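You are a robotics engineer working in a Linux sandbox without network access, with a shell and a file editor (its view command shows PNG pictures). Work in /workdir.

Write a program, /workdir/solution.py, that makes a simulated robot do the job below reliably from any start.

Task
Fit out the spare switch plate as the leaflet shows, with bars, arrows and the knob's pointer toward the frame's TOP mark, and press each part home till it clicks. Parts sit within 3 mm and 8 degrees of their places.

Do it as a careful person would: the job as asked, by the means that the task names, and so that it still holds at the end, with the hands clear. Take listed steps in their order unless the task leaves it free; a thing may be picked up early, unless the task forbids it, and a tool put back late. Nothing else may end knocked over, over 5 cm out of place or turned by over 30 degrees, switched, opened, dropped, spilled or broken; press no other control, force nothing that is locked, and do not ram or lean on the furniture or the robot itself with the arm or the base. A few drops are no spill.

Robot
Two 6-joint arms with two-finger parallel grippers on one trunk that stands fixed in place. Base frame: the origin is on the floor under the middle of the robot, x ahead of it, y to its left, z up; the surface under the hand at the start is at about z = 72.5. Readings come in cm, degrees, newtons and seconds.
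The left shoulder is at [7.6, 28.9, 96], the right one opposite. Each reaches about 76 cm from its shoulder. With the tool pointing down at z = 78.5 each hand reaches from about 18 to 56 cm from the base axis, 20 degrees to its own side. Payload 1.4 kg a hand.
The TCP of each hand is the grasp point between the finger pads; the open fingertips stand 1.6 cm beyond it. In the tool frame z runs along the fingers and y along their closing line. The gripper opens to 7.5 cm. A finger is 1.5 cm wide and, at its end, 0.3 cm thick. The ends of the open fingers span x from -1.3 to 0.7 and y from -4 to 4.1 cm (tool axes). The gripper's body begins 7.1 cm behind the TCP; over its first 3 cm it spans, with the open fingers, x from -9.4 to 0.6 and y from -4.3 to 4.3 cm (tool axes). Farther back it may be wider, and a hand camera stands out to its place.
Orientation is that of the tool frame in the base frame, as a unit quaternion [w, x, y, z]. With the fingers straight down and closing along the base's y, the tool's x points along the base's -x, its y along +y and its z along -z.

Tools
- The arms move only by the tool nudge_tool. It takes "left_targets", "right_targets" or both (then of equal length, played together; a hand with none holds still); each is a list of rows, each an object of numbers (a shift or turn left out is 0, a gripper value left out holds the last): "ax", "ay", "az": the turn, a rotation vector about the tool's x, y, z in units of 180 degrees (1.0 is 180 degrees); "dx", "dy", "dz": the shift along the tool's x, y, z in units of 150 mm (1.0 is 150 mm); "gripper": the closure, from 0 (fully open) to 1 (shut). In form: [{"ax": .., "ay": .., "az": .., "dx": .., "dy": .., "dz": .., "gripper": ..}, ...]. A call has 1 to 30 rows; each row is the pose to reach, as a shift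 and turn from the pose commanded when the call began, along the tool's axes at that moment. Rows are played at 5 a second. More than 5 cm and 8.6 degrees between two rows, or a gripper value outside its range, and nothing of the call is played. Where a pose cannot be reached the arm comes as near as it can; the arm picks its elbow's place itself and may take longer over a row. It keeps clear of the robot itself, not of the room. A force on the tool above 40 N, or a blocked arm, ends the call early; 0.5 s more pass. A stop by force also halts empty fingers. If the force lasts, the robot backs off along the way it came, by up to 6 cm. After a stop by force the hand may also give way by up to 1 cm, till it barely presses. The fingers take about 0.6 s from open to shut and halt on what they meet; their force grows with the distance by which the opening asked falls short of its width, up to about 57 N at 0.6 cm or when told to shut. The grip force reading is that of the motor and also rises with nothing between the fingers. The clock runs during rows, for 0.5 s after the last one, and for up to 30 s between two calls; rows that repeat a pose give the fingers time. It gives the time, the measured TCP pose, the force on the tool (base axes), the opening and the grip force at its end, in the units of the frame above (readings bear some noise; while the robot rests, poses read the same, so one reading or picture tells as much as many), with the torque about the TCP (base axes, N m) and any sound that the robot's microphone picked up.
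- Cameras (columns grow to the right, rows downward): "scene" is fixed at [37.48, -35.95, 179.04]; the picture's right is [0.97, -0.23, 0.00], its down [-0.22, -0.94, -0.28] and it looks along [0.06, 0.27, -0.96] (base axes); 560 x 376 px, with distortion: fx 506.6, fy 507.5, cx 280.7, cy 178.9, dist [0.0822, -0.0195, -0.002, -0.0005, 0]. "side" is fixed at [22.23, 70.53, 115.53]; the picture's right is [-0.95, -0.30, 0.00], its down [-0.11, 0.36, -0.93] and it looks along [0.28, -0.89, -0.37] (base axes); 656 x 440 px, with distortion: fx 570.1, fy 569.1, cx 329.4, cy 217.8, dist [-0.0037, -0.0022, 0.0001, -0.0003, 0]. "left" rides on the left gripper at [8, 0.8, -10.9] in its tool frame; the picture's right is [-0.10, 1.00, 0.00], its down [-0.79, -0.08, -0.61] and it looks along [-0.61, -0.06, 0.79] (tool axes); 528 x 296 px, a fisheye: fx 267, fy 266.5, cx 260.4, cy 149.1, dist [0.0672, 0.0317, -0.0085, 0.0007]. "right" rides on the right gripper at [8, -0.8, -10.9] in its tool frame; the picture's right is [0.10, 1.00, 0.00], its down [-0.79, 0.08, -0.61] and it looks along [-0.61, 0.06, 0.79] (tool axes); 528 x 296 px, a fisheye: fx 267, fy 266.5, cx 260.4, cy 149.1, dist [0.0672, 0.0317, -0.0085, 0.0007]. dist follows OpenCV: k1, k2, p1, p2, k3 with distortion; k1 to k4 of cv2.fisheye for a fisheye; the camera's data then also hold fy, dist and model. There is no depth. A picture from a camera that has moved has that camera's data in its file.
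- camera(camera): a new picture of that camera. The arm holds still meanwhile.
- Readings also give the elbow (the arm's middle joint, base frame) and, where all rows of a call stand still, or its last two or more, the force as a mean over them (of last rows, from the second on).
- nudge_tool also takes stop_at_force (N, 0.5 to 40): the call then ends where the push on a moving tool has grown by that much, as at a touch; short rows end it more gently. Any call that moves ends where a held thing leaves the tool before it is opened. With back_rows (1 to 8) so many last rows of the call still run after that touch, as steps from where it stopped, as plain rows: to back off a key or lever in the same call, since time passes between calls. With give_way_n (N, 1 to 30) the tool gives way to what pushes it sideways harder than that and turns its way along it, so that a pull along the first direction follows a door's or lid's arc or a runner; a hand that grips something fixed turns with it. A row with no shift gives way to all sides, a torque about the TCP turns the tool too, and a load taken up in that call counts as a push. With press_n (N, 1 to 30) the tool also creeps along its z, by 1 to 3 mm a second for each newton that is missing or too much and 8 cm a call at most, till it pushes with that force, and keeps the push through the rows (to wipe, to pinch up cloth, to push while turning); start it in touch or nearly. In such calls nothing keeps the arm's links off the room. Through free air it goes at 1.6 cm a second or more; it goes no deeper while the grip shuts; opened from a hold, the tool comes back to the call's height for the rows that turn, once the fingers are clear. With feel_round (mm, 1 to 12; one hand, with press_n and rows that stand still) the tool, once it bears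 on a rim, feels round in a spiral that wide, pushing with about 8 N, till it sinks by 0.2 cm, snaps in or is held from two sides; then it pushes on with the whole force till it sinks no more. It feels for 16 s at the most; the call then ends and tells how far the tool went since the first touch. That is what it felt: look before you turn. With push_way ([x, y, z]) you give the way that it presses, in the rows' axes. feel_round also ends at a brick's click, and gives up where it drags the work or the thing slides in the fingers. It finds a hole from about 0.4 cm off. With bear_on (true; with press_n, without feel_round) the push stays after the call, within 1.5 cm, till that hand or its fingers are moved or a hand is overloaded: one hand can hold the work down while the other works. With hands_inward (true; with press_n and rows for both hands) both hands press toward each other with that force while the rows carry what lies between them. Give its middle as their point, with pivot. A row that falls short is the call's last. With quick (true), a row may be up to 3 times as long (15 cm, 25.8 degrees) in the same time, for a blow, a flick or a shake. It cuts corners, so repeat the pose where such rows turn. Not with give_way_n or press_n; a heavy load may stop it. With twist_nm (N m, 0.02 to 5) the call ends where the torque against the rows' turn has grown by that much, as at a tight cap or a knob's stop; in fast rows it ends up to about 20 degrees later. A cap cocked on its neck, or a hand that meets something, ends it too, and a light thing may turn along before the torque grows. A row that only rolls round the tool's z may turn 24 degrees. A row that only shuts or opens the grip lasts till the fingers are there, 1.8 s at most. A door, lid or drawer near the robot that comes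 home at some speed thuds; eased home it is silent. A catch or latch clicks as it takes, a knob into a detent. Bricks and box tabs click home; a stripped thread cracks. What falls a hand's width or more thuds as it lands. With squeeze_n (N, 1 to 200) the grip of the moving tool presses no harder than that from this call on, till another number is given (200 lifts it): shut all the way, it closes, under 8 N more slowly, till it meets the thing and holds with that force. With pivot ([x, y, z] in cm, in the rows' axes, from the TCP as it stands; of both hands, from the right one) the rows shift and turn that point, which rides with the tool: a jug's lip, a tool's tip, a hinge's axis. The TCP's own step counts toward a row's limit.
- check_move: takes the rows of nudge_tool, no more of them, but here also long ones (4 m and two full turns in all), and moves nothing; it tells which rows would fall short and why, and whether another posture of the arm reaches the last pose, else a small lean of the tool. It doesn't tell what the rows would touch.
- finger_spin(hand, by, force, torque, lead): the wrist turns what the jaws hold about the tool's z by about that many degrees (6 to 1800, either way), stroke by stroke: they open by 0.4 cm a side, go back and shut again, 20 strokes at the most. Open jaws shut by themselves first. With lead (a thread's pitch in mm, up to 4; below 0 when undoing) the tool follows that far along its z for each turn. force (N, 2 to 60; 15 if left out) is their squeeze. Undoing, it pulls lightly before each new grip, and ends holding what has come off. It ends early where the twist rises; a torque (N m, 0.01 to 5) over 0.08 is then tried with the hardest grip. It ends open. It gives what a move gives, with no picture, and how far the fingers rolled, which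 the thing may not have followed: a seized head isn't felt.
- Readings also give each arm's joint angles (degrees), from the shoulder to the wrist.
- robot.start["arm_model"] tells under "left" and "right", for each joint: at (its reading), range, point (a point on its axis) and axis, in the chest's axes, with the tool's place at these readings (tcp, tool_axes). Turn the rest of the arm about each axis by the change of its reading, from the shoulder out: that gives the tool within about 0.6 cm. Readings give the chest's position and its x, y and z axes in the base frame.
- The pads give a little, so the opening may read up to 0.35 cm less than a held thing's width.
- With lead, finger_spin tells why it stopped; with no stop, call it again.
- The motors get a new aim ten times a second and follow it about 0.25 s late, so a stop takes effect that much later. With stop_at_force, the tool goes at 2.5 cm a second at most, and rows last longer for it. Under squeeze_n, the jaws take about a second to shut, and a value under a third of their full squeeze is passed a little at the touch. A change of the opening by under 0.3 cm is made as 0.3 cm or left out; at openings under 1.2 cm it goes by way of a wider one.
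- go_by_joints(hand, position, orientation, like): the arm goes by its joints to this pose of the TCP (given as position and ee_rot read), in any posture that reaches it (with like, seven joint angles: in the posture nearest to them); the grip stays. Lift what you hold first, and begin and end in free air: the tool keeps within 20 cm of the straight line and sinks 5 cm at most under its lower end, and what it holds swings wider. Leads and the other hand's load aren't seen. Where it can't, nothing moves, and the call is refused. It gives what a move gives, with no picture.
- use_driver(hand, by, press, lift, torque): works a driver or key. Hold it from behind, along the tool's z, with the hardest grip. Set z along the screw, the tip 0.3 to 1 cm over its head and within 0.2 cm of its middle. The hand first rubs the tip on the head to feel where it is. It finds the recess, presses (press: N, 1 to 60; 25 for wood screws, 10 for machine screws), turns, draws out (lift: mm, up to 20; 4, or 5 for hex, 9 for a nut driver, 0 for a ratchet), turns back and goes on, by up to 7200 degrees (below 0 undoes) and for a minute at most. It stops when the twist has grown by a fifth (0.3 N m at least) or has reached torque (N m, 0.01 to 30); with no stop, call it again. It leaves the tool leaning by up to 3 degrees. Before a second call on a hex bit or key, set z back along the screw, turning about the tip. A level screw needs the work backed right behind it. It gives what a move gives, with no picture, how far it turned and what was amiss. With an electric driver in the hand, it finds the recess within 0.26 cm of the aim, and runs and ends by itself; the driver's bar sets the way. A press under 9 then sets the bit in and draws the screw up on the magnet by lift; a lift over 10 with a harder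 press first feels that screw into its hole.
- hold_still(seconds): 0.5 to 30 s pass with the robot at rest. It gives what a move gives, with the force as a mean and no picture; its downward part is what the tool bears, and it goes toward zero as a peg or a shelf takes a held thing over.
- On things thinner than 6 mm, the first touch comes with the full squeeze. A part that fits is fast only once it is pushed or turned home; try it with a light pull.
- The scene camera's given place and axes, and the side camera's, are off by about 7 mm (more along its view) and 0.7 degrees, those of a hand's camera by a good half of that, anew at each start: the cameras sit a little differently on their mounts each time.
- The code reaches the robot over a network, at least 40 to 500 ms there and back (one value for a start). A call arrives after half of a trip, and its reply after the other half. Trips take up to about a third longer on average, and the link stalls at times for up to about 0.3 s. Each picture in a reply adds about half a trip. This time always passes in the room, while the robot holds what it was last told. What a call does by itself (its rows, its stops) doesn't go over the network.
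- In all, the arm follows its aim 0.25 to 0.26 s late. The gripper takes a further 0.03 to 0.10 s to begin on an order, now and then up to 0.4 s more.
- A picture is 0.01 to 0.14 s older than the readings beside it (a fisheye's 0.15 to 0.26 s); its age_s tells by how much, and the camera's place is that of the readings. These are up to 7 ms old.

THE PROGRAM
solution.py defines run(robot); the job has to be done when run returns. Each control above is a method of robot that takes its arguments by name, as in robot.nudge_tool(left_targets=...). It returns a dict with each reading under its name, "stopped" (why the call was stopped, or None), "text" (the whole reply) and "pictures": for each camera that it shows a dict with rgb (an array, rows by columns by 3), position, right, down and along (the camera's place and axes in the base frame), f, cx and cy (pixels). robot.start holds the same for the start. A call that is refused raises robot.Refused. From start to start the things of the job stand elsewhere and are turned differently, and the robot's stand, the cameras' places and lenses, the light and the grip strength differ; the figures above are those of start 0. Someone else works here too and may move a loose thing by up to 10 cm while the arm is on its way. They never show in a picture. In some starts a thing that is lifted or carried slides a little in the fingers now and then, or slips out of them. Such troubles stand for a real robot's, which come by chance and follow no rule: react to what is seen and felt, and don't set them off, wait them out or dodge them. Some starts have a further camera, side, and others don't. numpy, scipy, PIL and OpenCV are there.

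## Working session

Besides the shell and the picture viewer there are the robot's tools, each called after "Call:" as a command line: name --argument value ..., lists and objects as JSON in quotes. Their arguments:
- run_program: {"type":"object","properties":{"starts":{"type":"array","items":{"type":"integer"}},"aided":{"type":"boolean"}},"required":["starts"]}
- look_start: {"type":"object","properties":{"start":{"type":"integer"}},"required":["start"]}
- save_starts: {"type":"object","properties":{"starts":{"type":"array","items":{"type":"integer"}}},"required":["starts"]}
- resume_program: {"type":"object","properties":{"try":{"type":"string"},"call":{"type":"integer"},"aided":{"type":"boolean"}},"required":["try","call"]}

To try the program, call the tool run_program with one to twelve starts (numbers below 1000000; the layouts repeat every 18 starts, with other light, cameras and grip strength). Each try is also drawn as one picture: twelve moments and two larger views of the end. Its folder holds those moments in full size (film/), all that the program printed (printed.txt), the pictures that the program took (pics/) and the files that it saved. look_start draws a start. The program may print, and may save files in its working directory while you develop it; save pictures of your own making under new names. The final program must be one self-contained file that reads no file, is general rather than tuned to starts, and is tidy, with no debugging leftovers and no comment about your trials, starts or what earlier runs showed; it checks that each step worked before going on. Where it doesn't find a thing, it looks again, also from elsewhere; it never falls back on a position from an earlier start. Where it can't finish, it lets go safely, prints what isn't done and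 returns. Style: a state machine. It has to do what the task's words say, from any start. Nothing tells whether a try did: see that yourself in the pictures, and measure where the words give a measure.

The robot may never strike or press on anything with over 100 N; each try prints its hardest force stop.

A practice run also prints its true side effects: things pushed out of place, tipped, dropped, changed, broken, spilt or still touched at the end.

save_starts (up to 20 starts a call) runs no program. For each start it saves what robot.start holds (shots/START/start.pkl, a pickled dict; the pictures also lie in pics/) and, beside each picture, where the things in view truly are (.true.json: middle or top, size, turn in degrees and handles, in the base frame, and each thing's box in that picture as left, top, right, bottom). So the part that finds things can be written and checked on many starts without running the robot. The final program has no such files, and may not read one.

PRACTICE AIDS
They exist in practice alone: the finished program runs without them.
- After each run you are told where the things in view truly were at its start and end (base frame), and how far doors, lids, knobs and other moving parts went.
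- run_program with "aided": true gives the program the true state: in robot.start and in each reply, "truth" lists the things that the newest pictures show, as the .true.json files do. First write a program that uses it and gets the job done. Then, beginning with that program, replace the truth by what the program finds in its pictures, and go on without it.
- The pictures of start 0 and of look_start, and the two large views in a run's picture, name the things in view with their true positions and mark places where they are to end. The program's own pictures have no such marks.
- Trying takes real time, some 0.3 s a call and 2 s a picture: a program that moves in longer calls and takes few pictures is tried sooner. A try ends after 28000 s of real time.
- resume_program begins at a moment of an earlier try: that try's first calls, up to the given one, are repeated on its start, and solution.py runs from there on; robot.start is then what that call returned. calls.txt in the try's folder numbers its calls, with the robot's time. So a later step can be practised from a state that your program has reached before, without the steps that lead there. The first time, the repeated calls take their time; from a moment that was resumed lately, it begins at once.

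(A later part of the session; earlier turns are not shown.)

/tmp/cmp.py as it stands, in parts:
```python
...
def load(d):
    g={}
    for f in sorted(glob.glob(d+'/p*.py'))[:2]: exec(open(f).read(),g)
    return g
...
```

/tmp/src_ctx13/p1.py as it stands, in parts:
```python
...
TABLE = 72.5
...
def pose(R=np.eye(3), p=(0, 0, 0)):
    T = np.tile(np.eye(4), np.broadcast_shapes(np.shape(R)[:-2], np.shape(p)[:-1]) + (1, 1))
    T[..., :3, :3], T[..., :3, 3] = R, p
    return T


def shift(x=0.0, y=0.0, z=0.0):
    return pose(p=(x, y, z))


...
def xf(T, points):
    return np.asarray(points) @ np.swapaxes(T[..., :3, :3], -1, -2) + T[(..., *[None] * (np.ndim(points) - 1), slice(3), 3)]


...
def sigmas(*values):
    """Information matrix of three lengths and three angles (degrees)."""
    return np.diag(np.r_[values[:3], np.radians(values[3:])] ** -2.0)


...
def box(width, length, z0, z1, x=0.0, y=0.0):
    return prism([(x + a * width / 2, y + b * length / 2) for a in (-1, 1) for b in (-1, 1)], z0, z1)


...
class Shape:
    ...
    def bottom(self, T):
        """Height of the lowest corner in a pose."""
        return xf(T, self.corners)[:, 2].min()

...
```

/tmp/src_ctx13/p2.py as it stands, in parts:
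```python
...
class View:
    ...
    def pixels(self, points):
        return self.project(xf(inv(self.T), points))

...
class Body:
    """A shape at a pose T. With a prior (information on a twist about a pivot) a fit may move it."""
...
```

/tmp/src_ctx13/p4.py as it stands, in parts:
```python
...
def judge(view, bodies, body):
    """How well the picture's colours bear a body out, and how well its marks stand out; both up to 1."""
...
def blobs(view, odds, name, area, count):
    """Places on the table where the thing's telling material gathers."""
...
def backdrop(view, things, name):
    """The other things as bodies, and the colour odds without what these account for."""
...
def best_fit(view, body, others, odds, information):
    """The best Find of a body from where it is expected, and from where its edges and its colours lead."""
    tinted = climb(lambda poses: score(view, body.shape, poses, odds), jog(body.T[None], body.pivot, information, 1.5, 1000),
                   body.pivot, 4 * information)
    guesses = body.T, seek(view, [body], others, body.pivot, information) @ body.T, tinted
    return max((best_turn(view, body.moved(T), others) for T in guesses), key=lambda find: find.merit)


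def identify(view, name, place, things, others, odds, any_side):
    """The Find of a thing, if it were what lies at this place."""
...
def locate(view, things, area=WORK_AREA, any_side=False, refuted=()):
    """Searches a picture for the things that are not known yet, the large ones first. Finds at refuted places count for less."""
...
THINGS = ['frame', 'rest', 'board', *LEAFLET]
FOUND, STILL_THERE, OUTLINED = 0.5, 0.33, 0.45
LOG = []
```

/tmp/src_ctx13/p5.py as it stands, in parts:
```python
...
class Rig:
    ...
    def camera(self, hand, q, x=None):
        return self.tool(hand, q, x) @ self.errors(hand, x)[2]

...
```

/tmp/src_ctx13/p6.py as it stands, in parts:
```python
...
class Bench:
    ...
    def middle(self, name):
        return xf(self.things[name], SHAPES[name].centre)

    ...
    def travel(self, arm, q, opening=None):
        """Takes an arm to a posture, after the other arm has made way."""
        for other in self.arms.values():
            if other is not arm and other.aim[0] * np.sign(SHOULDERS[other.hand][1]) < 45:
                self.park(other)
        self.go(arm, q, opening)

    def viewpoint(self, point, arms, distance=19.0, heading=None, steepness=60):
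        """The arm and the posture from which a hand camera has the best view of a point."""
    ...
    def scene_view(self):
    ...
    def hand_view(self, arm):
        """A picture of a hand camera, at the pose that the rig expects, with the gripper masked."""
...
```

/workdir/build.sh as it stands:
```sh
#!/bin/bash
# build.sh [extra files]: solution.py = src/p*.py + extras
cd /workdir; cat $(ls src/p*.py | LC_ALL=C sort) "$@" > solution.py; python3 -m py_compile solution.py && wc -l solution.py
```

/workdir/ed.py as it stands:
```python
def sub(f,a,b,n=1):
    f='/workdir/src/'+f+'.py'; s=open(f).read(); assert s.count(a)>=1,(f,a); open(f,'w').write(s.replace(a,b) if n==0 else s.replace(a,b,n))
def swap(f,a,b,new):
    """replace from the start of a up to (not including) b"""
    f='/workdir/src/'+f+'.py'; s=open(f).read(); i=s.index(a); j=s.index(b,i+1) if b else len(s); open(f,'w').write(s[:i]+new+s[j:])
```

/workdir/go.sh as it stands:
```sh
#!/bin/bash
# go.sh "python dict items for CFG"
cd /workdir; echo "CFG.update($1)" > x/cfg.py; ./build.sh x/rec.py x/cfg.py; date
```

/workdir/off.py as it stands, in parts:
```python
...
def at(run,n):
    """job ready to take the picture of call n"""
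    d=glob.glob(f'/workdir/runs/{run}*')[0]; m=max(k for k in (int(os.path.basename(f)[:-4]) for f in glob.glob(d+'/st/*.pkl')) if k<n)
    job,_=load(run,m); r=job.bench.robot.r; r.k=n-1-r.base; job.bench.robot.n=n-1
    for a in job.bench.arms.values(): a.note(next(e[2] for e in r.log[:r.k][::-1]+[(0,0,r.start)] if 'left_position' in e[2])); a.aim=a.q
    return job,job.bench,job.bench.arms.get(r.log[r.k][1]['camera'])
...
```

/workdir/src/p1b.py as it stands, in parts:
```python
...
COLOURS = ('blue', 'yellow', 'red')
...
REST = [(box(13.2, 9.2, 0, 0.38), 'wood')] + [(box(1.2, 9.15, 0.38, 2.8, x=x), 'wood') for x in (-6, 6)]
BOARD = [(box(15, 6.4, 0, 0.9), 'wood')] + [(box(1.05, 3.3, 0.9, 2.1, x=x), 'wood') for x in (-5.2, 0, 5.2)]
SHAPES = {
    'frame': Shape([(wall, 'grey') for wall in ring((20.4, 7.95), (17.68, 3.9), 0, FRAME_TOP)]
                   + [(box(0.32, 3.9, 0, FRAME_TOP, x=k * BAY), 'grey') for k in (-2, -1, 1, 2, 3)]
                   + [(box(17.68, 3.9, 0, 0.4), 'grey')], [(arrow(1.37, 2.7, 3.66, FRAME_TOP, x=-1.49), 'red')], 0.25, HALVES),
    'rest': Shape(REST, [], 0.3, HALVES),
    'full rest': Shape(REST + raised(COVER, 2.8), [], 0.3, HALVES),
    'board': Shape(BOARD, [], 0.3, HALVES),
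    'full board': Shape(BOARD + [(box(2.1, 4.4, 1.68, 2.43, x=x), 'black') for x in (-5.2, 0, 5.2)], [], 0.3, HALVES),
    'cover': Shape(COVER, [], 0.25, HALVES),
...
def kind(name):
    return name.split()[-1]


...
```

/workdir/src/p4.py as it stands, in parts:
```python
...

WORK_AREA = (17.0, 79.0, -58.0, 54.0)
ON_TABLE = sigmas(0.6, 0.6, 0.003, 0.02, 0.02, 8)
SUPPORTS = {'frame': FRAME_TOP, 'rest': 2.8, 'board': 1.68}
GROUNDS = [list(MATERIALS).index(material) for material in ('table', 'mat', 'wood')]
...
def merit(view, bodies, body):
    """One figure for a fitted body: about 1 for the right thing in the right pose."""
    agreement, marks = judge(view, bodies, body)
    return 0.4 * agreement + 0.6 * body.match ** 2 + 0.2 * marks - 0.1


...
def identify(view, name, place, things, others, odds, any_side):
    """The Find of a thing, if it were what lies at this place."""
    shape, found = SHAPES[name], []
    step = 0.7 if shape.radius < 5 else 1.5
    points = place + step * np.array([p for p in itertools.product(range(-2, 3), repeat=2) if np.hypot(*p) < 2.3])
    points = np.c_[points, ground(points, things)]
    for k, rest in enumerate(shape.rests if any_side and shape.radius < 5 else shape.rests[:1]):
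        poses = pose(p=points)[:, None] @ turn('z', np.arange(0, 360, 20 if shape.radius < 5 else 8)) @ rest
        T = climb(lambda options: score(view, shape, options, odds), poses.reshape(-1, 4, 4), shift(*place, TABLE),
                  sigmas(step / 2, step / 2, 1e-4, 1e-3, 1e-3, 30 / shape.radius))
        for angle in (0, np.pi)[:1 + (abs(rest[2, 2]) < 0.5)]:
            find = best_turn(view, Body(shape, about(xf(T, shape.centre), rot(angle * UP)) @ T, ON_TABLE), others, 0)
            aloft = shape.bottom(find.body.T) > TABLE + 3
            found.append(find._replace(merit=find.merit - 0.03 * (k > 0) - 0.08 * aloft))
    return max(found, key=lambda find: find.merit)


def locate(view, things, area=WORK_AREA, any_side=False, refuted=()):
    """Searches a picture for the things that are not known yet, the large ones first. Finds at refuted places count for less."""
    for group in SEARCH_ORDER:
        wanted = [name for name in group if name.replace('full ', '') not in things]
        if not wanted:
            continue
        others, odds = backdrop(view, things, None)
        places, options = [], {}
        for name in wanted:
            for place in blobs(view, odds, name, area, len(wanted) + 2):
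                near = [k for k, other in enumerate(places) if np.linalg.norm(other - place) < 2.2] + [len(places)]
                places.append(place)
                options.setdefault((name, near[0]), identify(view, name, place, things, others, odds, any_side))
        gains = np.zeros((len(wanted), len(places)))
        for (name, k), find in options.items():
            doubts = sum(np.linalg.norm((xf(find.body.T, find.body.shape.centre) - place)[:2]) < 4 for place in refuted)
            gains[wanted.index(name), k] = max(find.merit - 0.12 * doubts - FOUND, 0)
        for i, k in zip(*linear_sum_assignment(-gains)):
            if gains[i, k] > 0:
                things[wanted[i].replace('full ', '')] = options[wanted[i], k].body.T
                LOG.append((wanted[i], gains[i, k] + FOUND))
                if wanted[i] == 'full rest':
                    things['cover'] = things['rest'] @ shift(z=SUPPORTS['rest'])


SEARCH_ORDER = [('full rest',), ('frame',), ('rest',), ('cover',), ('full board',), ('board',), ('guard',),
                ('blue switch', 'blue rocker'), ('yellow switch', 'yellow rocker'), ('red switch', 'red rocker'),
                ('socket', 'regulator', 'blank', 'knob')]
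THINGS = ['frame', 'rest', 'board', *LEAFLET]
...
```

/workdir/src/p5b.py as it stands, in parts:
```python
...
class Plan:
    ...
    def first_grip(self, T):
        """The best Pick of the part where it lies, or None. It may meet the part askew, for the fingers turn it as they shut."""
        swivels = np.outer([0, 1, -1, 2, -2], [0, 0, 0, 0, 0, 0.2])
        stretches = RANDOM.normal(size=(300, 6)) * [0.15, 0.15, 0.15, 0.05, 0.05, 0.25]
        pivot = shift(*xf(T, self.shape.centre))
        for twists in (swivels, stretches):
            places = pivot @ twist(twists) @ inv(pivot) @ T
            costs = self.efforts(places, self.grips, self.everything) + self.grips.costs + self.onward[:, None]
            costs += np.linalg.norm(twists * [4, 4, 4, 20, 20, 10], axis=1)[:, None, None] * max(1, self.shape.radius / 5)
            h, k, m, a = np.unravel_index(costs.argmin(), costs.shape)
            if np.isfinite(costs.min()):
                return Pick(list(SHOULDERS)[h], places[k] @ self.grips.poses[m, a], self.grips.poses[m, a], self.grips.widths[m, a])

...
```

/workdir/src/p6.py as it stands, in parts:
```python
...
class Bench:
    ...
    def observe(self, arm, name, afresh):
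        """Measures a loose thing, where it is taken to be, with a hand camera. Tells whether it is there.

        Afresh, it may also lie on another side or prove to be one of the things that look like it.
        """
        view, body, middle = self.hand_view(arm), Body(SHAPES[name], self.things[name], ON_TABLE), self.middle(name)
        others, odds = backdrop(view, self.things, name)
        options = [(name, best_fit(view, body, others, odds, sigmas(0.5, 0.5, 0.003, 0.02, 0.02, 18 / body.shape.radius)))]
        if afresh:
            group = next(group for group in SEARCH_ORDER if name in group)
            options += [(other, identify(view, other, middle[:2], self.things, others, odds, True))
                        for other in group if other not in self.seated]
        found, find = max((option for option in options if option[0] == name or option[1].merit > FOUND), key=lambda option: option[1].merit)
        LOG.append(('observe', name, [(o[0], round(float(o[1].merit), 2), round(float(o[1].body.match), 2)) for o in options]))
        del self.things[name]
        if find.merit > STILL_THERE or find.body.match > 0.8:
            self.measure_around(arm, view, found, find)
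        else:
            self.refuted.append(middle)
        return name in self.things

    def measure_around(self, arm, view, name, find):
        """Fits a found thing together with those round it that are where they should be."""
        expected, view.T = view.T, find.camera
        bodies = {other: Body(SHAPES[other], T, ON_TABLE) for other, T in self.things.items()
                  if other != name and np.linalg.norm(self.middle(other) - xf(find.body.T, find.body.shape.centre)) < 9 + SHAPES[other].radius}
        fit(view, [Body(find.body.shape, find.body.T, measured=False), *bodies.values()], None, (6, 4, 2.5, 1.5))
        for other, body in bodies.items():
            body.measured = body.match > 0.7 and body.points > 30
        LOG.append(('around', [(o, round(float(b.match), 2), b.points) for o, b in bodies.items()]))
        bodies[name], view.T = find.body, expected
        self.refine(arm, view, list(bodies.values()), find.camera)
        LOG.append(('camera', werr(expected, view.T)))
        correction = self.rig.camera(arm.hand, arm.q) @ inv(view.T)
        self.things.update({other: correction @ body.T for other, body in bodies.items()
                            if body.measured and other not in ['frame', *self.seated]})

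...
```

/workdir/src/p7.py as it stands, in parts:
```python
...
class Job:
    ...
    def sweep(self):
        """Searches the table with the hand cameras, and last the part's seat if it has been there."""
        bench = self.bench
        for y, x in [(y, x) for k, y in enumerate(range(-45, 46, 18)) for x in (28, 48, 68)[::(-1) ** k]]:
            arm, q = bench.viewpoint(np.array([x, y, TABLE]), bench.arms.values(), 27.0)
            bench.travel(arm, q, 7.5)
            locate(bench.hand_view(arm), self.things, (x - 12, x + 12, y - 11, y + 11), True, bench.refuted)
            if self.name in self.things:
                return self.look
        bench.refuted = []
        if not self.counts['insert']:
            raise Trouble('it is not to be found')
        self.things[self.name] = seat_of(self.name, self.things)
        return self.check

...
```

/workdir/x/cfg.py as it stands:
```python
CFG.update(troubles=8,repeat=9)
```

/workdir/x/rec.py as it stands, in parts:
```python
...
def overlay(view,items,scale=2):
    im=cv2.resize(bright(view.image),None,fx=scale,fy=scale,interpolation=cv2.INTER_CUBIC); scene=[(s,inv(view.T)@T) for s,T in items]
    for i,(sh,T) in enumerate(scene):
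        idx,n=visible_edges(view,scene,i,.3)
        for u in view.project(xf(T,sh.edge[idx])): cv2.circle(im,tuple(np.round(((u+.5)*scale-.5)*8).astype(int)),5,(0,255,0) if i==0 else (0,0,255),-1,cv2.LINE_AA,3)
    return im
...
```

View /workdir/v/mo.jpg

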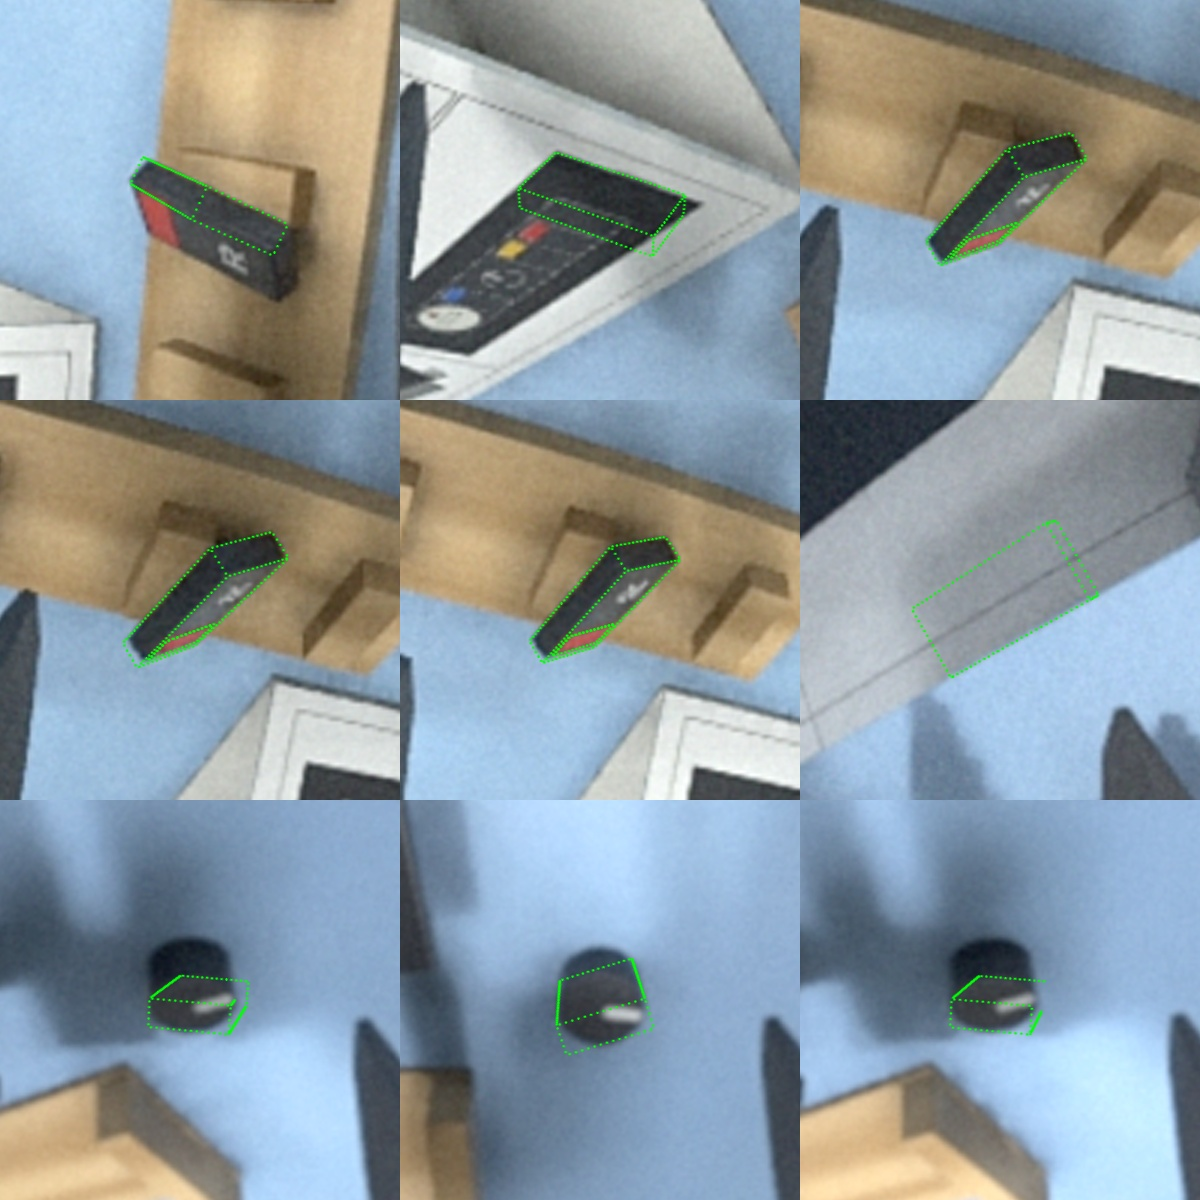

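```bash
cd /workdir; cat > /tmp/e2.py <<'EOF'
from ed import *
sub('p4',"WORK_AREA = (17.0,","WORK_AREA = (20.0,")
sub('p4',"ON_TABLE = sigmas(0.6, 0.6, 0.003, 0.02, 0.02, 8)\n","ON_TABLE, LEANING = sigmas(0.6, 0.6, 0.003, 0.02, 0.02, 8), sigmas(0.7, 0.7, 0.5, 18, 18, 15)\n")
sub('p1b',"BOARD = [(box(15, 6.4, 0, 0.9), 'wood')] + [(box(1.05, 3.3, 0.9, 2.1, x=x), 'wood') for x in (-5.2, 0, 5.2)]",
"POSTS = (-5.2, 0, 5.2)\nBOARD = [(box(15, 6.4, 0, 0.9), 'wood')] + [(box(1.05, 3.3, 0.9, 2.1, x=x), 'wood') for x in POSTS]")
sub('p1b',"'black') for x in (-5.2, 0, 5.2)], [], 0.3","'black') for x in POSTS], [], 0.3")
swap('p4',"        for name in wanted:\n            for place in blobs","        gains = np.zeros",
'''        for name in wanted:
            posts = [xf(things['board'], (x, 0, 0))[:2] for x in POSTS if 'board' in things and kind(name) == 'rocker']
            for place in [*posts, *blobs(view, odds, name, area, len(wanted) + 2)]:
                k = next((k for k, other in enumerate(places) if np.linalg.norm(other - place) < 2.2), len(places))
                places.append(place)
                if (name, k) not in options:
                    options[name, k] = identify(view, name, place, things, others, odds, any_side)
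''')
sub('p6',"""        Afresh, it may also lie on another side or prove""","""        Afresh, it may also lie on another side, lean on something, or prove""")
sub('p6',"""        LOG.append(('observe', name,""","""        if afresh and find.merit < FOUND:
            leaning = best_fit(view, Body(body.shape, find.body.T, LEANING), others, odds, LEANING)
            find = leaning if leaning.merit > 0.7 else find
            LOG.append(('leaning', round(float(leaning.merit), 2)))
        LOG.append(('observe', name,""")
sub('p6',"""    def measure_around(self""",'''    def search(self, arm, name, spot):
        """Searches round a spot with a hand camera. The small things there are not trusted, for the part may have been taken for one."""
        doubted = [other for other in self.things if other not in self.seated and SHAPES[other].radius < 5
                   and np.abs(self.middle(other) - spot).max() < 12]
        found = {other: T for other, T in self.things.items() if other not in doubted}
        locate(self.hand_view(arm), found, np.repeat(spot[:2], 2) + (-12, 12, -12, 12), True, self.refuted)
        if name in found:
            self.things[name] = found[name]
            for other in doubted:
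                if np.linalg.norm(self.middle(other) - self.middle(name)) < 2:
                    del self.things[other]

    def measure_around(self''')
swap('p7',"        for y, x in [(y, x) for k, y","            if self.name in self.things:\n                return self.look\n        bench.refuted",
'''        for spot in np.array([(x, y, TABLE) for k, y in enumerate(range(-45, 46, 18)) for x in (31, 49, 68)[::(-1) ** k]]):
            arm, q = bench.viewpoint(spot, bench.arms.values(), 27.0)
            bench.travel(arm, q, 7.5)
            bench.search(arm, self.name, spot)
''')
sub('p5b',"""        pivot = shift(*xf(T, self.shape.centre))
        for twists""","""        pivot, stiffness = shift(*xf(T, self.shape.centre)), max(self.shape.radius / 5, 1 if self.shape.bottom(T) < TABLE + 0.4 else 4)
        for twists""")
sub('p5b',"[:, None, None] * max(1, self.shape.radius / 5)","[:, None, None] * stiffness")
sub('p5b','''It may meet the part askew, for the fingers turn it as they shut."""''','''It may meet the part askew, for the fingers turn it as they shut;
        but less so if it is large, or sits on something.
        """''')
EOF
python3 /tmp/e2.py; grep -l "locate(" t*.py f*.py; ls shots | tr '\n' ' '
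```

```text
t10.py
t11.py
t6.py
t7.py
t9.py
0 1 10 11 12 13 14 15 16 17 2 3 4 5 6 7 8 9 
```

```bash
cd /workdir; ls shots/0/pics; python3 -c "
import json;d=json.load(open('shots/0/pics/000_scene.true.json'));print(type(d)); 
for e in (d if isinstance(d,list) else d['things']): print({k:e[k] for k in list(e)[:3]})"
```

```text
000_left.json
000_left.png
000_left.true.json
000_right.json
000_right.png
000_right.true.json
000_scene.json
000_scene.png
000_scene.true.json
000_side.json
000_side.png
000_side.true.json
<class 'dict'>
{'name': 'socket module', 'centre': [68.8, -11.0, 74.1], 'size': [4.4, 4.5, 3.2]}
{'name': 'fan regulator', 'centre': [50.2, 25.3, 74.5], 'size': [4.4, 4.5, 4.1]}
{'name': 'blank module', 'centre': [50.5, -18.2, 73.5], 'size': [2.2, 4.5, 3.2]}
{'name': 'blue switch module', 'centre': [31.9, -9.7, 73.5], 'size': [2.2, 4.5, 3.6]}
{'name': 'blue barred rocker', 'centre': [61.3, -34.3, 74.6], 'size': [2.1, 4.4, 0.8]}
{'name': 'yellow switch module', 'centre': [59.7, -16.2, 73.5], 'size': [2.2, 4.5, 3.6]}
{'name': 'yellow barred rocker', 'centre': [58.6, -24.2, 74.6], 'size': [2.1, 4.4, 0.8]}
{'name': 'red switch module', 'centre': [37.7, -25.4, 73.5], 'size': [2.2, 4.5, 3.6]}
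{'name': 'red barred rocker', 'centre': [59.9, -29.3, 74.6], 'size': [2.1, 4.4, 0.8]}
{'name': 'regulator knob', 'centre': [39.6, -0.6, 73.2], 'size': [2.4, 2.4, 1.5]}
{'name': 'socket guard', 'centre': [47.3, -36.2, 73.6], 'size': [4.0, 4.0, 2.1]}
{'name': 'plate cover', 'centre': [63.3, 7.1, 75.7], 'size': [24.5, 8.9, 0.8]}
{'name': 'cover rest', 'centre': [63.3, 7.1, 73.9], 'size': [13.2, 9.2, 2.8]}
{'name': 'cream towel', 'centre': [61.4, -58.7, 74.3], 'corners': [[73.3, -70.0, 72.9], [74.4, -61.2, 72.8], [56.8, -48.4, 73.3], [50.8, -63.3, 73.0]]}
```

```bash
cd /workdir; cat > t49.py <<'EOF'
# first scene search of past runs against the layouts' truth
exec(open('off.py').read())
N={'socket module':'socket','fan regulator':'regulator','blank module':'blank','regulator knob':'knob','socket guard':'guard','plate cover':'cover','cover rest':'rest'}
for c in COLOURS: N[c+' switch module']=c+' switch'; N[c+' barred rocker']=c+' rocker'
def truth(L):
    out={}
    for f in glob.glob(f'/workdir/shots/{L}/pics/*.true.json'):
        for e in json.load(open(f))['things']:
            if e['name'] in N: out[N[e['name']]]=np.array(e['centre'])
    return out
print('min x',min(p[0] for L in range(18) for p in truth(L).values()))
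for d in sorted(sum((glob.glob(f'/workdir/runs/{r}_start*') for r in sys.argv[1:]),[])):
    run=os.path.basename(d); s=int(run.split('start')[1]); log=pickle.load(open(d+'/rec.pkl','rb'))
    n=next(i for i,e in enumerate(log) if e[0]=='camera' and e[1]['camera']=='scene')+1
    job,b,arm=at(run,n); view=b.scene_view(); t=time.time(); locate(view,b.things); tr=truth(s%18)
    offs={k:(b.middle(k)-tr[k])[:2] for k in tr if k in b.things}; m=np.median(list(offs.values()),axis=0)
    print(run,'missing',set(THINGS)-set(b.things),'wrong',{k:o-m for k,o in offs.items() if np.linalg.norm(o-m)>3},round(time.time()-t,1),flush=True); LOG.clear()
EOF
python3 t49.py 041 038 035
```

```text
min x 26.9
035_start27 missing {'knob'} wrong {'yellow rocker': array([-3.08, -9.56])} 3.1
035_start28 missing set() wrong {} 2.9
035_start29 missing set() wrong {} 2.9
035_start30 missing set() wrong {'blue rocker': array([-2.51, 10.11]), 'yellow rocker': array([-0.89, -5.51]), 'knob': array([  6.05, -71.62])} 3.0
035_start31 missing set() wrong {} 3.0
035_start32 missing set() wrong {'yellow rocker': array([-0.32, -5.26])} 3.0
035_start33 missing set() wrong {} 2.9
035_start34 missing set() wrong {} 2.9
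035_start35 missing set() wrong {} 3.0
035_start38 missing {'red rocker'} wrong {'blue rocker': array([-5.48,  8.91]), 'yellow rocker': array([ 1.03, -5.3 ])} 2.7
035_start44 missing set() wrong {} 3.1
035_start61 missing set() wrong {'blue rocker': array([-1.82, 10.43])} 3.1
038_start36 missing set() wrong {} 3.0
038_start39 missing set() wrong {} 2.9
038_start40 missing set() wrong {} 2.9
038_start41 missing set() wrong {} 3.2
038_start42 missing set() wrong {} 2.8
038_start51 missing set() wrong {} 3.0Traceback (most recent call last):
  File "/workdir/t49.py", line 13, in <module>
    run=os.path.basename(d); s=int(run.split('start')[1]); log=pickle.load(open(d+'/rec.pkl','rb'))
                                                                           ~~~~^^^^^^^^^^^^^^^^^^^
FileNotFoundError: [Errno 2] No such file or directory: '/workdir/runs/038_start56/rec.pkl'
```

```bash
cd /workdir; cat > /tmp/e3.py <<'EOF'
from ed import *
sub('p4',"""                ('blue switch', 'blue rocker'), ('yellow switch', 'yellow rocker'), ('red switch', 'red rocker'),
                ('socket', 'regulator', 'blank', 'knob')]""","""                [f'{colour} {part}' for colour in COLOURS for part in ('switch', 'rocker')], ('socket', 'regulator', 'blank', 'knob')]""")
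sub('p4',"blobs(view, odds, name, area, len(wanted) + 2)]","blobs(view, odds, name, area, min(len(wanted) + 2, 6))]")
EOF
python3 /tmp/e3.py; sed -i "s|    run=os.path.basename(d); s=|    if not os.path.exists(d+'/rec.pkl'): continue\n    run=os.path.basename(d); s=|" t49.py; python3 t49.py 041 038 035 029 028
```

```text
min x 26.9
028_start18 missing set() wrong {} 3.0
028_start19 missing set() wrong {} 2.7
028_start22 missing set() wrong {} 2.7
029_start20 missing set() wrong {} 2.8
029_start21 missing set() wrong {} 3.0
029_start23 missing set() wrong {'yellow rocker': array([-3.66, -3.91]), 'red rocker': array([12.49, -2.5 ])} 2.8
029_start24 missing set() wrong {} 2.7
029_start25 missing set() wrong {} 2.8
029_start37 missing set() wrong {} 2.7
035_start27 missing {'knob'} wrong {} 2.9
035_start28 missing set() wrong {} 2.9
035_start29 missing set() wrong {} 2.8
035_start30 missing set() wrong {'blue rocker': array([-2.45, 10.04]), 'yellow rocker': array([-0.83, -5.55]), 'red rocker': array([-0.8 , -5.53])} 2.9
035_start31 missing set() wrong {} 2.8
035_start32 missing set() wrong {} 2.9
035_start33 missing set() wrong {} 2.9
035_start34 missing set() wrong {} 3.1
035_start35 missing set() wrong {} 3.2
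035_start38 missing set() wrong {} 2.8
035_start44 missing set() wrong {} 3.4
035_start61 missing {'blue rocker'} wrong {} 3.3
038_start36 missing set() wrong {} 3.1
038_start39 missing set() wrong {} 3.0
038_start40 missing set() wrong {} 2.8
038_start41 missing set() wrong {} 3.1
038_start42 missing set() wrong {} 2.8
038_start51 missing set() wrong {} 2.9
038_start62 missing set() wrong {} 3.2
038_start69 missing set() wrong {} 2.9
038_start73 missing set() wrong {} 2.9
038_start74 missing set() wrong {} 3.1
038_start79 missing set() wrong {} 3.0
041_start110 missing set() wrong {'yellow rocker': array([ 1.09, -5.16]), 'red rocker': array([-3.31,  4.32])} 2.8
041_start45 missing set() wrong {} 3.2
041_start46 missing set() wrong {} 3.1
041_start54 missing set() wrong {} 3.1
041_start57 missing set() wrong {} 2.9
041_start58 missing set() wrong {} 3.1
041_start59 missing set() wrong {} 3.0
041_start60 missing set() wrong {} 2.7
041_start87 missing set() wrong {} 2.7
041_start91 missing set() wrong {} 2.8
041_start92 missing set() wrong {} 2.9
041_start97 missing {'regulator'} wrong {} 2.8
```

```bash
cd /workdir; cat > t50.py <<'EOF'
exec(open('off.py').read())
ims=[]
for run in sys.argv[1:]:
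    d=glob.glob(f'/workdir/runs/{run}*')[0]; log=pickle.load(open(d+'/rec.pkl','rb'))
    n=next(i for i,e in enumerate(log) if e[0]=='camera' and e[1]['camera']=='scene')+1
    job,b,arm=at(run,n); view=b.scene_view(); locate(view,b.things); print(run,[(l[0],round(float(l[1]),2)) for l in LOG]); LOG.clear()
    th={k:b.things[k] for k in('frame','board','rest','cover')}; others,odds=backdrop(view,th,None)
    for c in COLOURS:
        row=[]
        for x in POSTS:
            f=identify(view,c+' rocker',xf(th['board'],(x,0,0))[:2],th,others,odds,False); view.T,T0=f.camera,view.T
            row.append((round(float(f.merit),2),round(float(f.body.match),2),*np.round(judge(view,others+[f.body],f.body),2).tolist())); view.T=T0
        print(' ',c,row)
    im=overlay(view,[(SHAPES[k],T) for k,T in b.things.items() if 'rocker' in k],5); u=(view.pixels(b.middle('board'))*5).astype(int)
    raw=overlay(view,[],5)
    ims.append(np.vstack([cv2.copyMakeBorder(i,200,200,200,200,0)[u[1]:u[1]+400,u[0]:u[0]+400] for i in (raw,im)]))
cv2.imwrite('/workdir/v/mo.jpg',np.hstack(ims))
EOF
python3 t50.py 029_start23 035_start30 041_start110 035_start61
```

```text
029_start23 [('full rest', 0.79), ('frame', 0.86), ('full board', 0.7), ('guard', 0.71), ('blue switch', 0.89), ('blue rocker', 0.62), ('yellow switch', 0.85), ('yellow rocker', 0.68), ('red switch', 0.82), ('red rocker', 0.68), ('socket', 0.88), ('regulator', 0.94), ('blank', 0.68), ('knob', 0.81)]
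  blue [(0.62, 0.88, 0.25, 0.75), (0.62, 0.94, 0.57, -0.19), (0.31, 0.69, -0.02, 0.67)]
  yellow [(0.58, 0.85, 0.58, 0.1), (0.68, 0.94, 0.57, 0.12), (0.66, 0.98, 0.1, 0.71)]
  red [(0.58, 0.85, 0.58, 0.11), (0.69, 0.98, 0.22, 0.61), (0.13, 0.69, -0.02, -0.21)]
035_start30 [('full rest', 0.95), ('frame', 0.87), ('full board', 0.64), ('guard', 0.7), ('blue switch', 0.88), ('yellow switch', 0.87), ('yellow rocker', 0.7), ('red switch', 0.91), ('red rocker', 0.66), ('socket', 0.85), ('regulator', 0.74), ('blank', 0.92), ('knob', 0.67)]
  blue [(0.27, 0.78, -0.11, 0.28), (0.59, 0.94, 0.55, -0.3), (0.6, 0.94, 0.6, -0.36)]
  yellow [(0.42, 0.86, 0.43, -0.47), (0.7, 0.94, 0.53, 0.27), (0.67, 0.96, 0.26, 0.55)]
  red [(0.66, 0.97, 0.43, 0.15), (0.67, 0.96, 0.28, 0.54), (0.7, 0.94, 0.6, 0.13)]
041_start110 [('full rest', 0.84), ('frame', 0.83), ('full board', 0.7), ('guard', 0.72), ('blue switch', 0.65), ('blue rocker', 0.71), ('yellow switch', 0.71), ('yellow rocker', 0.72), ('red switch', 0.88), ('red rocker', 0.63), ('socket', 0.84), ('regulator', 0.85), ('blank', 0.84), ('knob', 0.79)]
  blue [(0.71, 0.9, 0.43, 0.75), (0.65, 0.94, 0.64, -0.18), (0.56, 0.86, 0.63, -0.16)]
  yellow [(0.67, 0.87, 0.68, 0.2), (0.72, 0.94, 0.64, 0.16), (0.55, 0.84, 0.25, 0.61)]
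  red [(0.61, 0.84, 0.65, 0.11), (0.78, 1.0, 0.39, 0.63), (0.6, 0.86, 0.63, 0.04)]
035_start61 [('full rest', 0.79), ('frame', 0.92), ('full board', 0.82), ('guard', 0.8), ('blue switch', 0.95), ('blue rocker', 0.9), ('yellow switch', 0.8), ('yellow rocker', 0.81), ('red switch', 0.9), ('red rocker', 0.79), ('socket', 1.01), ('regulator', 0.99), ('blank', 0.83), ('knob', 0.97)]
  blue [(0.46, 0.89, 0.16, 0.1), (0.39, 0.92, 0.03, -0.14), (0.26, 0.68, 0.4, -0.38)]
  yellow [(0.37, 0.73, 0.44, -0.13), (0.53, 0.83, 0.57, -0.08), (0.81, 1.0, 0.42, 0.73)]
  red [(0.3, 0.73, 0.44, -0.48), (0.79, 1.0, 0.33, 0.79), (0.37, 0.68, 0.4, 0.2)]
```

View /workdir/v/mo.jpg

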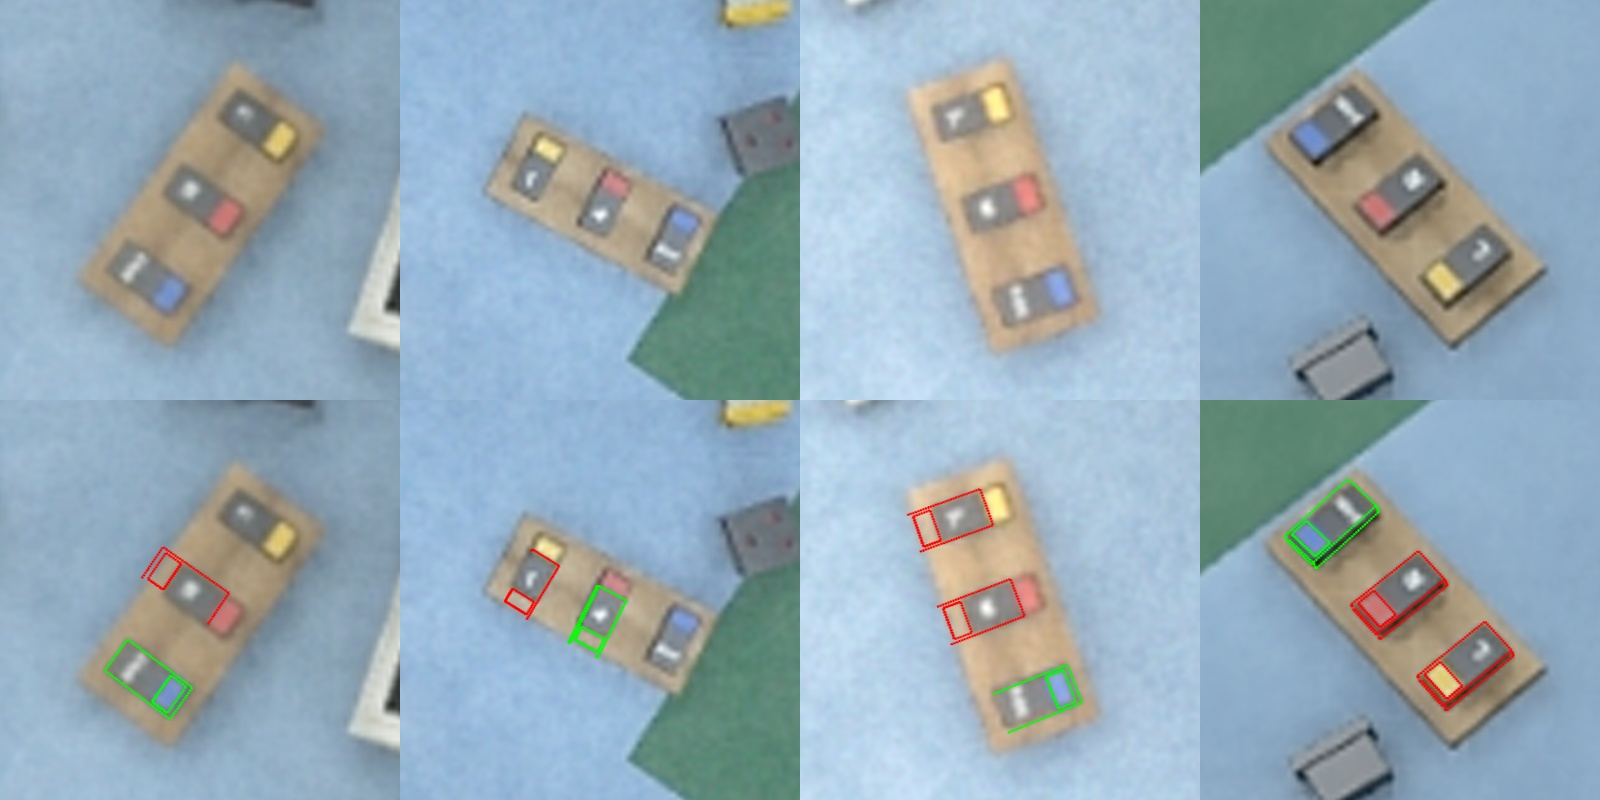

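```bash
cd /workdir; cat > /tmp/e4.py <<'EOF'
from ed import *
sub('p4',"""    \"\"\"One figure for a fitted body: about 1 for the right thing in the right pose.\"\"\"
    agreement, marks = judge(view, bodies, body)
    return 0.4 * agreement + 0.6 * body.match ** 2 + 0.2 * marks - 0.1
""","""    \"\"\"One figure for a fitted body: about 1 for the right thing in the right pose. A bar is too large a mark to be missed.\"\"\"
    agreement, marks = judge(view, bodies, body)
    barred = any(body.shape is SHAPES[colour + ' rocker'] for colour in COLOURS)
    return 0.4 * agreement + 0.6 * body.match ** 2 + (0.8 if barred and marks < 0.5 else 0.2) * (marks - 0.5)
""")
EOF
python3 /tmp/e4.py; python3 t49.py 041 038 035 029 028 | grep -v "missing set() wrong {}"; python3 t48.py
```

```text
min x 26.9
035_start27 missing {'knob'} wrong {} 2.9
035_start30 missing {'blue rocker'} wrong {} 2.7
041_start45 missing {'frame'} wrong {} 2.9
041_start97 missing {'regulator'} wrong {} 2.8
041_start57 882 red rocker 0.23 [(0.47, 0.59), (0.55, 0.64), (0.18, 0.49), (0.26, 0.36), (0.18, 0.49), (0.4, 0.53), (0.28, 0.37), (0.21, 0.36)] [ 66.62 -28.69  75.02] [-0.8   0.52  0.29] 0.4 0.2
041_start57 946 red rocker 0.09 [(0.16, 0.4), (0.16, 0.39), (0.18, 0.55), (0.18, 0.58), (0.16, 0.4), (0.24, 0.53), (0.21, 0.47), (0.35, 0.66)] [ 77.36 -21.1   73.29] [ 0.93  0.23 -0.3 ] 0.3 0.1
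041_start57 955 red rocker 0.1 [(0.89, 0.92), (0.9, 0.94), (0.89, 0.92), (0.9, 0.94), (0.89, 0.92), (0.91, 0.94), (0.89, 0.92), (0.91, 0.94)] [ 66.79 -28.24  74.64] [ 0.63 -0.03  0.77] 0.4 0.2
041_start57 1030 red rocker 0.08 [(0.76, 0.84), (0.8, 0.88), (0.77, 0.87), (0.79, 0.89), (0.78, 0.88), (0.79, 0.89), (0.78, 0.88), (0.79, 0.89)] [ 66.67 -28.27  74.82] [0.64 0.   0.76] 0.4 0.2
041_start57 1105 red rocker 0.12 [(0.81, 0.87), (0.84, 0.9), (0.46, 0.7), (0.81, 0.87), (0.82, 0.87), (0.84, 0.9), (0.82, 0.87), (0.84, 0.9)] [ 66.85 -28.3   74.67] [ 0.63 -0.01  0.77] 0.3 0.2
041_start58 552 blue rocker 0.17 [(0.28, 0.5), (0.24, 0.43), (0.28, 0.5), (0.24, 0.43), (0.24, 0.42), (0.25, 0.44), (0.24, 0.43), (0.27, 0.48)] [ 16.22 -18.49  72.87] [ 0.3   0.03 -0.95] 0.3 0.1
041_start58 560 blue rocker 0.04 [(0.5, 0.57), (0.49, 0.56), (0.5, 0.57), (0.51, 0.58), (0.49, 0.65), (0.59, 0.71), (0.5, 0.57), (0.51, 0.58)] [56.47 17.9  73.  ] [-0.14 -0.51 -0.85] 0.3 0.1
041_start58 634 blue rocker 0.16 [(0.46, 0.58), (0.56, 0.67), (0.48, 0.6), (0.56, 0.67), (0.55, 0.64), (0.52, 0.63), (0.29, 0.4), (0.39, 0.52)] [54.92 18.13 74.65] [ 0.07 -0.96  0.26] 0.3 0.1
041_start58 789 blue rocker 0.05 [(0.48, 0.63), (0.5, 0.65), (0.59, 0.66), (0.57, 0.67), (0.3, 0.51), (0.6, 0.72), (0.47, 0.61), (0.49, 0.63)] [56.62 17.82 72.97] [-0.13 -0.51 -0.85] 0.3 0.1
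```

```bash
cd /workdir; cat > /tmp/e5.py <<'EOF'
from ed import *
sub('p6',"""        found, find = max((option for option in options if option[0] == name or option[1].merit > FOUND), key=lambda option: option[1].merit)
""","""        options = [option for option in options if option[0] == name or option[1].merit > FOUND]
        found, find = max(options, key=lambda option: option[1].merit + 0.06 * (option[0] == name))
""")
EOF
python3 /tmp/e5.py; cat > t51.py <<'EOF'
exec(open('off.py').read())
run,n0=sys.argv[1],int(sys.argv[2])
d=glob.glob(f'/workdir/runs/{run}*')[0]; log=pickle.load(open(d+'/rec.pkl','rb'))
ns=[i+1 for i,e in enumerate(log) if i>=n0 and e[0]=='camera'][:18]
for n,spot in zip(ns,[(x, y, TABLE) for k, y in enumerate(range(-45, 46, 18)) for x in (28, 48, 68)[::(-1) ** k]]):
    job,b,arm=at(run,n); before=set(b.things); t=time.time(); b.search(arm,job.name,np.array(spot,float))
    print(n,spot,job.name in b.things and b.middle(job.name),before-set(b.things),[(l[0],round(float(l[1]),2)) for l in LOG],round(time.time()-t,1)); LOG.clear()
EOF
python3 t51.py 041_start58 569; python3 t51.py 041_start57 882
```

```text
572 (28, -45, 72.5) False set() [('guard', 0.91)] 1.1
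575 (48, -45, 72.5) [ 66.75 -36.92  74.56] set() [('blue rocker', 0.69)] 1.1
578 (68, -45, 72.5) [ 67.05 -37.19  74.56] {'knob'} [('blue rocker', 0.94), ('knob', 0.91)] 2.5
581 (68, -27, 72.5) [ 67.05 -37.11  74.56] {'knob'} [('blue rocker', 0.77), ('yellow rocker', 0.97), ('red rocker', 0.64), ('knob', 0.55)] 4.6
584 (48, -27, 72.5) False set() [] 0.8
587 (28, -27, 72.5) False set() [] 0.9
590 (28, -9, 72.5) False set() [] 0.5
593 (48, -9, 72.5) [ 68.32 -26.78  74.56] set() [('blue rocker', 0.69)] 0.7
596 (68, -9, 72.5) [ 68.46 -26.83  74.56] set() [('blue rocker', 0.66)] 0.9
601 (68, 9, 72.5) False set() [] 1.1
604 (48, 9, 72.5) False set() [] 0.7
607 (28, 9, 72.5) False set() [] 0.6
610 (28, 27, 72.5) False set() [] 0.6
613 (48, 27, 72.5) False set() [] 0.9
617 (68, 27, 72.5) False set() [] 1.0
620 (68, 45, 72.5) False set() [] 0.6
623 (48, 45, 72.5) False set() [] 0.6
626 (28, 45, 72.5) False set() [] 0.6
885 (28, -45, 72.5) False set() [] 0.6
888 (48, -45, 72.5) False set() [] 0.7
891 (68, -45, 72.5) False set() [] 1.0
894 (68, -27, 72.5) False set() [] 1.3
897 (48, -27, 72.5) False set() [] 0.7
900 (28, -27, 72.5) False set() [] 0.7
903 (28, -9, 72.5) False set() [] 0.6
906 (48, -9, 72.5) False set() [] 0.8
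909 (68, -9, 72.5) False set() [('guard', 0.95)] 1.5
912 (68, 9, 72.5) False set() [] 0.6
917 (48, 9, 72.5) False set() [] 0.6
920 (28, 9, 72.5) False set() [] 0.5
923 (28, 27, 72.5) False set() [] 0.6
926 (48, 27, 72.5) False set() [('knob', 0.9)] 1.7
929 (68, 27, 72.5) False set() [] 0.7
932 (68, 45, 72.5) False set() [] 0.5
935 (48, 45, 72.5) False set() [] 0.5
938 (28, 45, 72.5) False set() [] 0.6
```

```bash
cd /workdir; cat > /tmp/e6.py <<'EOF'
from ed import *
swap('p6',"        if afresh and find.merit < FOUND:\n","        LOG.append(('observe', name,","")
sub('p4',"""    return max(found, key=lambda find: find.merit)


def locate""","""    best = max(found, key=lambda find: find.merit)
    if any_side and view.fisheye and best.merit < FOUND:
        leaning = best_fit(view, Body(shape, best.body.T, LEANING), others, odds, LEANING)
        if leaning.merit > FOUND + 0.2:
            return leaning._replace(merit=leaning.merit - 0.2)
    return best


def locate""")
sub('p4','''    """The Find of a thing, if it were what lies at this place."""''','''    """The Find of a thing, if it were what lies at this place. A hand camera can also tell one that leans on something."""''')
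swap('p4',"        for (name, k), find in options.items():","        for i, k in zip(*linear",
'''        taken = [xf(other.T, other.shape.centre) for other in others if other.shape.radius < 5]
        for (name, k), find in options.items():
            middle = xf(find.body.T, find.body.shape.centre)
            if all(np.linalg.norm(middle - place) > 1.5 for place in taken):
                doubts = sum(np.linalg.norm((middle - place)[:2]) < 4 for place in refuted)
                gains[wanted.index(name), k] = max(find.merit - 0.12 * doubts - FOUND, 0)
''')
EOF
python3 /tmp/e6.py; python3 t51.py 041_start58 569 | grep -v "False set() \[\]"; python3 t51.py 041_start57 882 | grep -v "False set() \[\]";  python3 t51.py 041_start57 964 | grep -v "False set() \[\]"
```

```text
572 (28, -45, 72.5) False set() [('guard', 0.91)] 1.4
578 (68, -45, 72.5) [ 67.04 -37.19  74.56] {'knob'} [('blue rocker', 0.94), ('knob', 0.64)] 3.0
581 (68, -27, 72.5) [ 66.98 -37.1   74.56] {'knob'} [('blue rocker', 0.77), ('yellow rocker', 0.97), ('red rocker', 0.64), ('knob', 0.55)] 5.2
617 (68, 27, 72.5) [ 67.07 -34.09  74.56] set() [('blue rocker', 0.65)] 1.1
909 (68, -9, 72.5) [ 67.05 -27.92  74.37] set() [('guard', 0.95), ('red rocker', 0.75)] 2.1
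926 (48, 27, 72.5) False set() [('knob', 0.9)] 2.1
929 (68, 27, 72.5) [ 66.6  -29.18  74.56] set() [('red rocker', 0.54)] 0.9
977 (68, -27, 72.5) [ 67.18 -28.25  74.  ] set() [('red rocker', 0.64)] 1.7
980 (48, -27, 72.5) [ 66.77 -28.43  75.23] set() [('red rocker', 0.55)] 0.9
989 (48, -9, 72.5) [ 66.45 -27.85  74.8 ] set() [('red rocker', 0.69)] 1.0
992 (68, -9, 72.5) [ 67.2  -28.05  74.33] set() [('guard', 1.01), ('red rocker', 0.73)] 2.0
1009 (48, 27, 72.5) False set() [('knob', 0.89)] 2.0
1012 (68, 27, 72.5) [ 66.76 -28.52  74.56] set() [('red rocker', 0.7)] 0.8
```

```bash
cd /workdir; cat > /tmp/e7.py <<'EOF'
from ed import *
sub('p4',"""            posts = [xf(things['board'], (x, 0, 0))[:2] for x in POSTS if 'board' in things and kind(name) == 'rocker']
""","""            posts = [xf(things['board'], (x, 0, 0))[:2] for x in POSTS if 'board' in things and kind(name) == 'rocker']
            posts = [post for post in posts if (np.clip(post, area[::2], area[1::2]) == post).all()]
""")
EOF
python3 /tmp/e7.py; python3 t51.py 041_start58 569 | grep -v "False set() \[\]"; ./go.sh "troubles=8,repeat=15"
```

```text
572 (28, -45, 72.5) False set() [('guard', 0.91)] 0.6
578 (68, -45, 72.5) [ 67.04 -37.18  74.56] {'knob'} [('blue rocker', 0.94), ('knob', 0.69)] 2.0
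581 (68, -27, 72.5) [ 66.99 -37.11  74.56] {'knob'} [('blue rocker', 0.77), ('yellow rocker', 0.95), ('red rocker', 0.67)] 4.8
2126 solution.py
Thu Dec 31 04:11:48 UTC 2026
```

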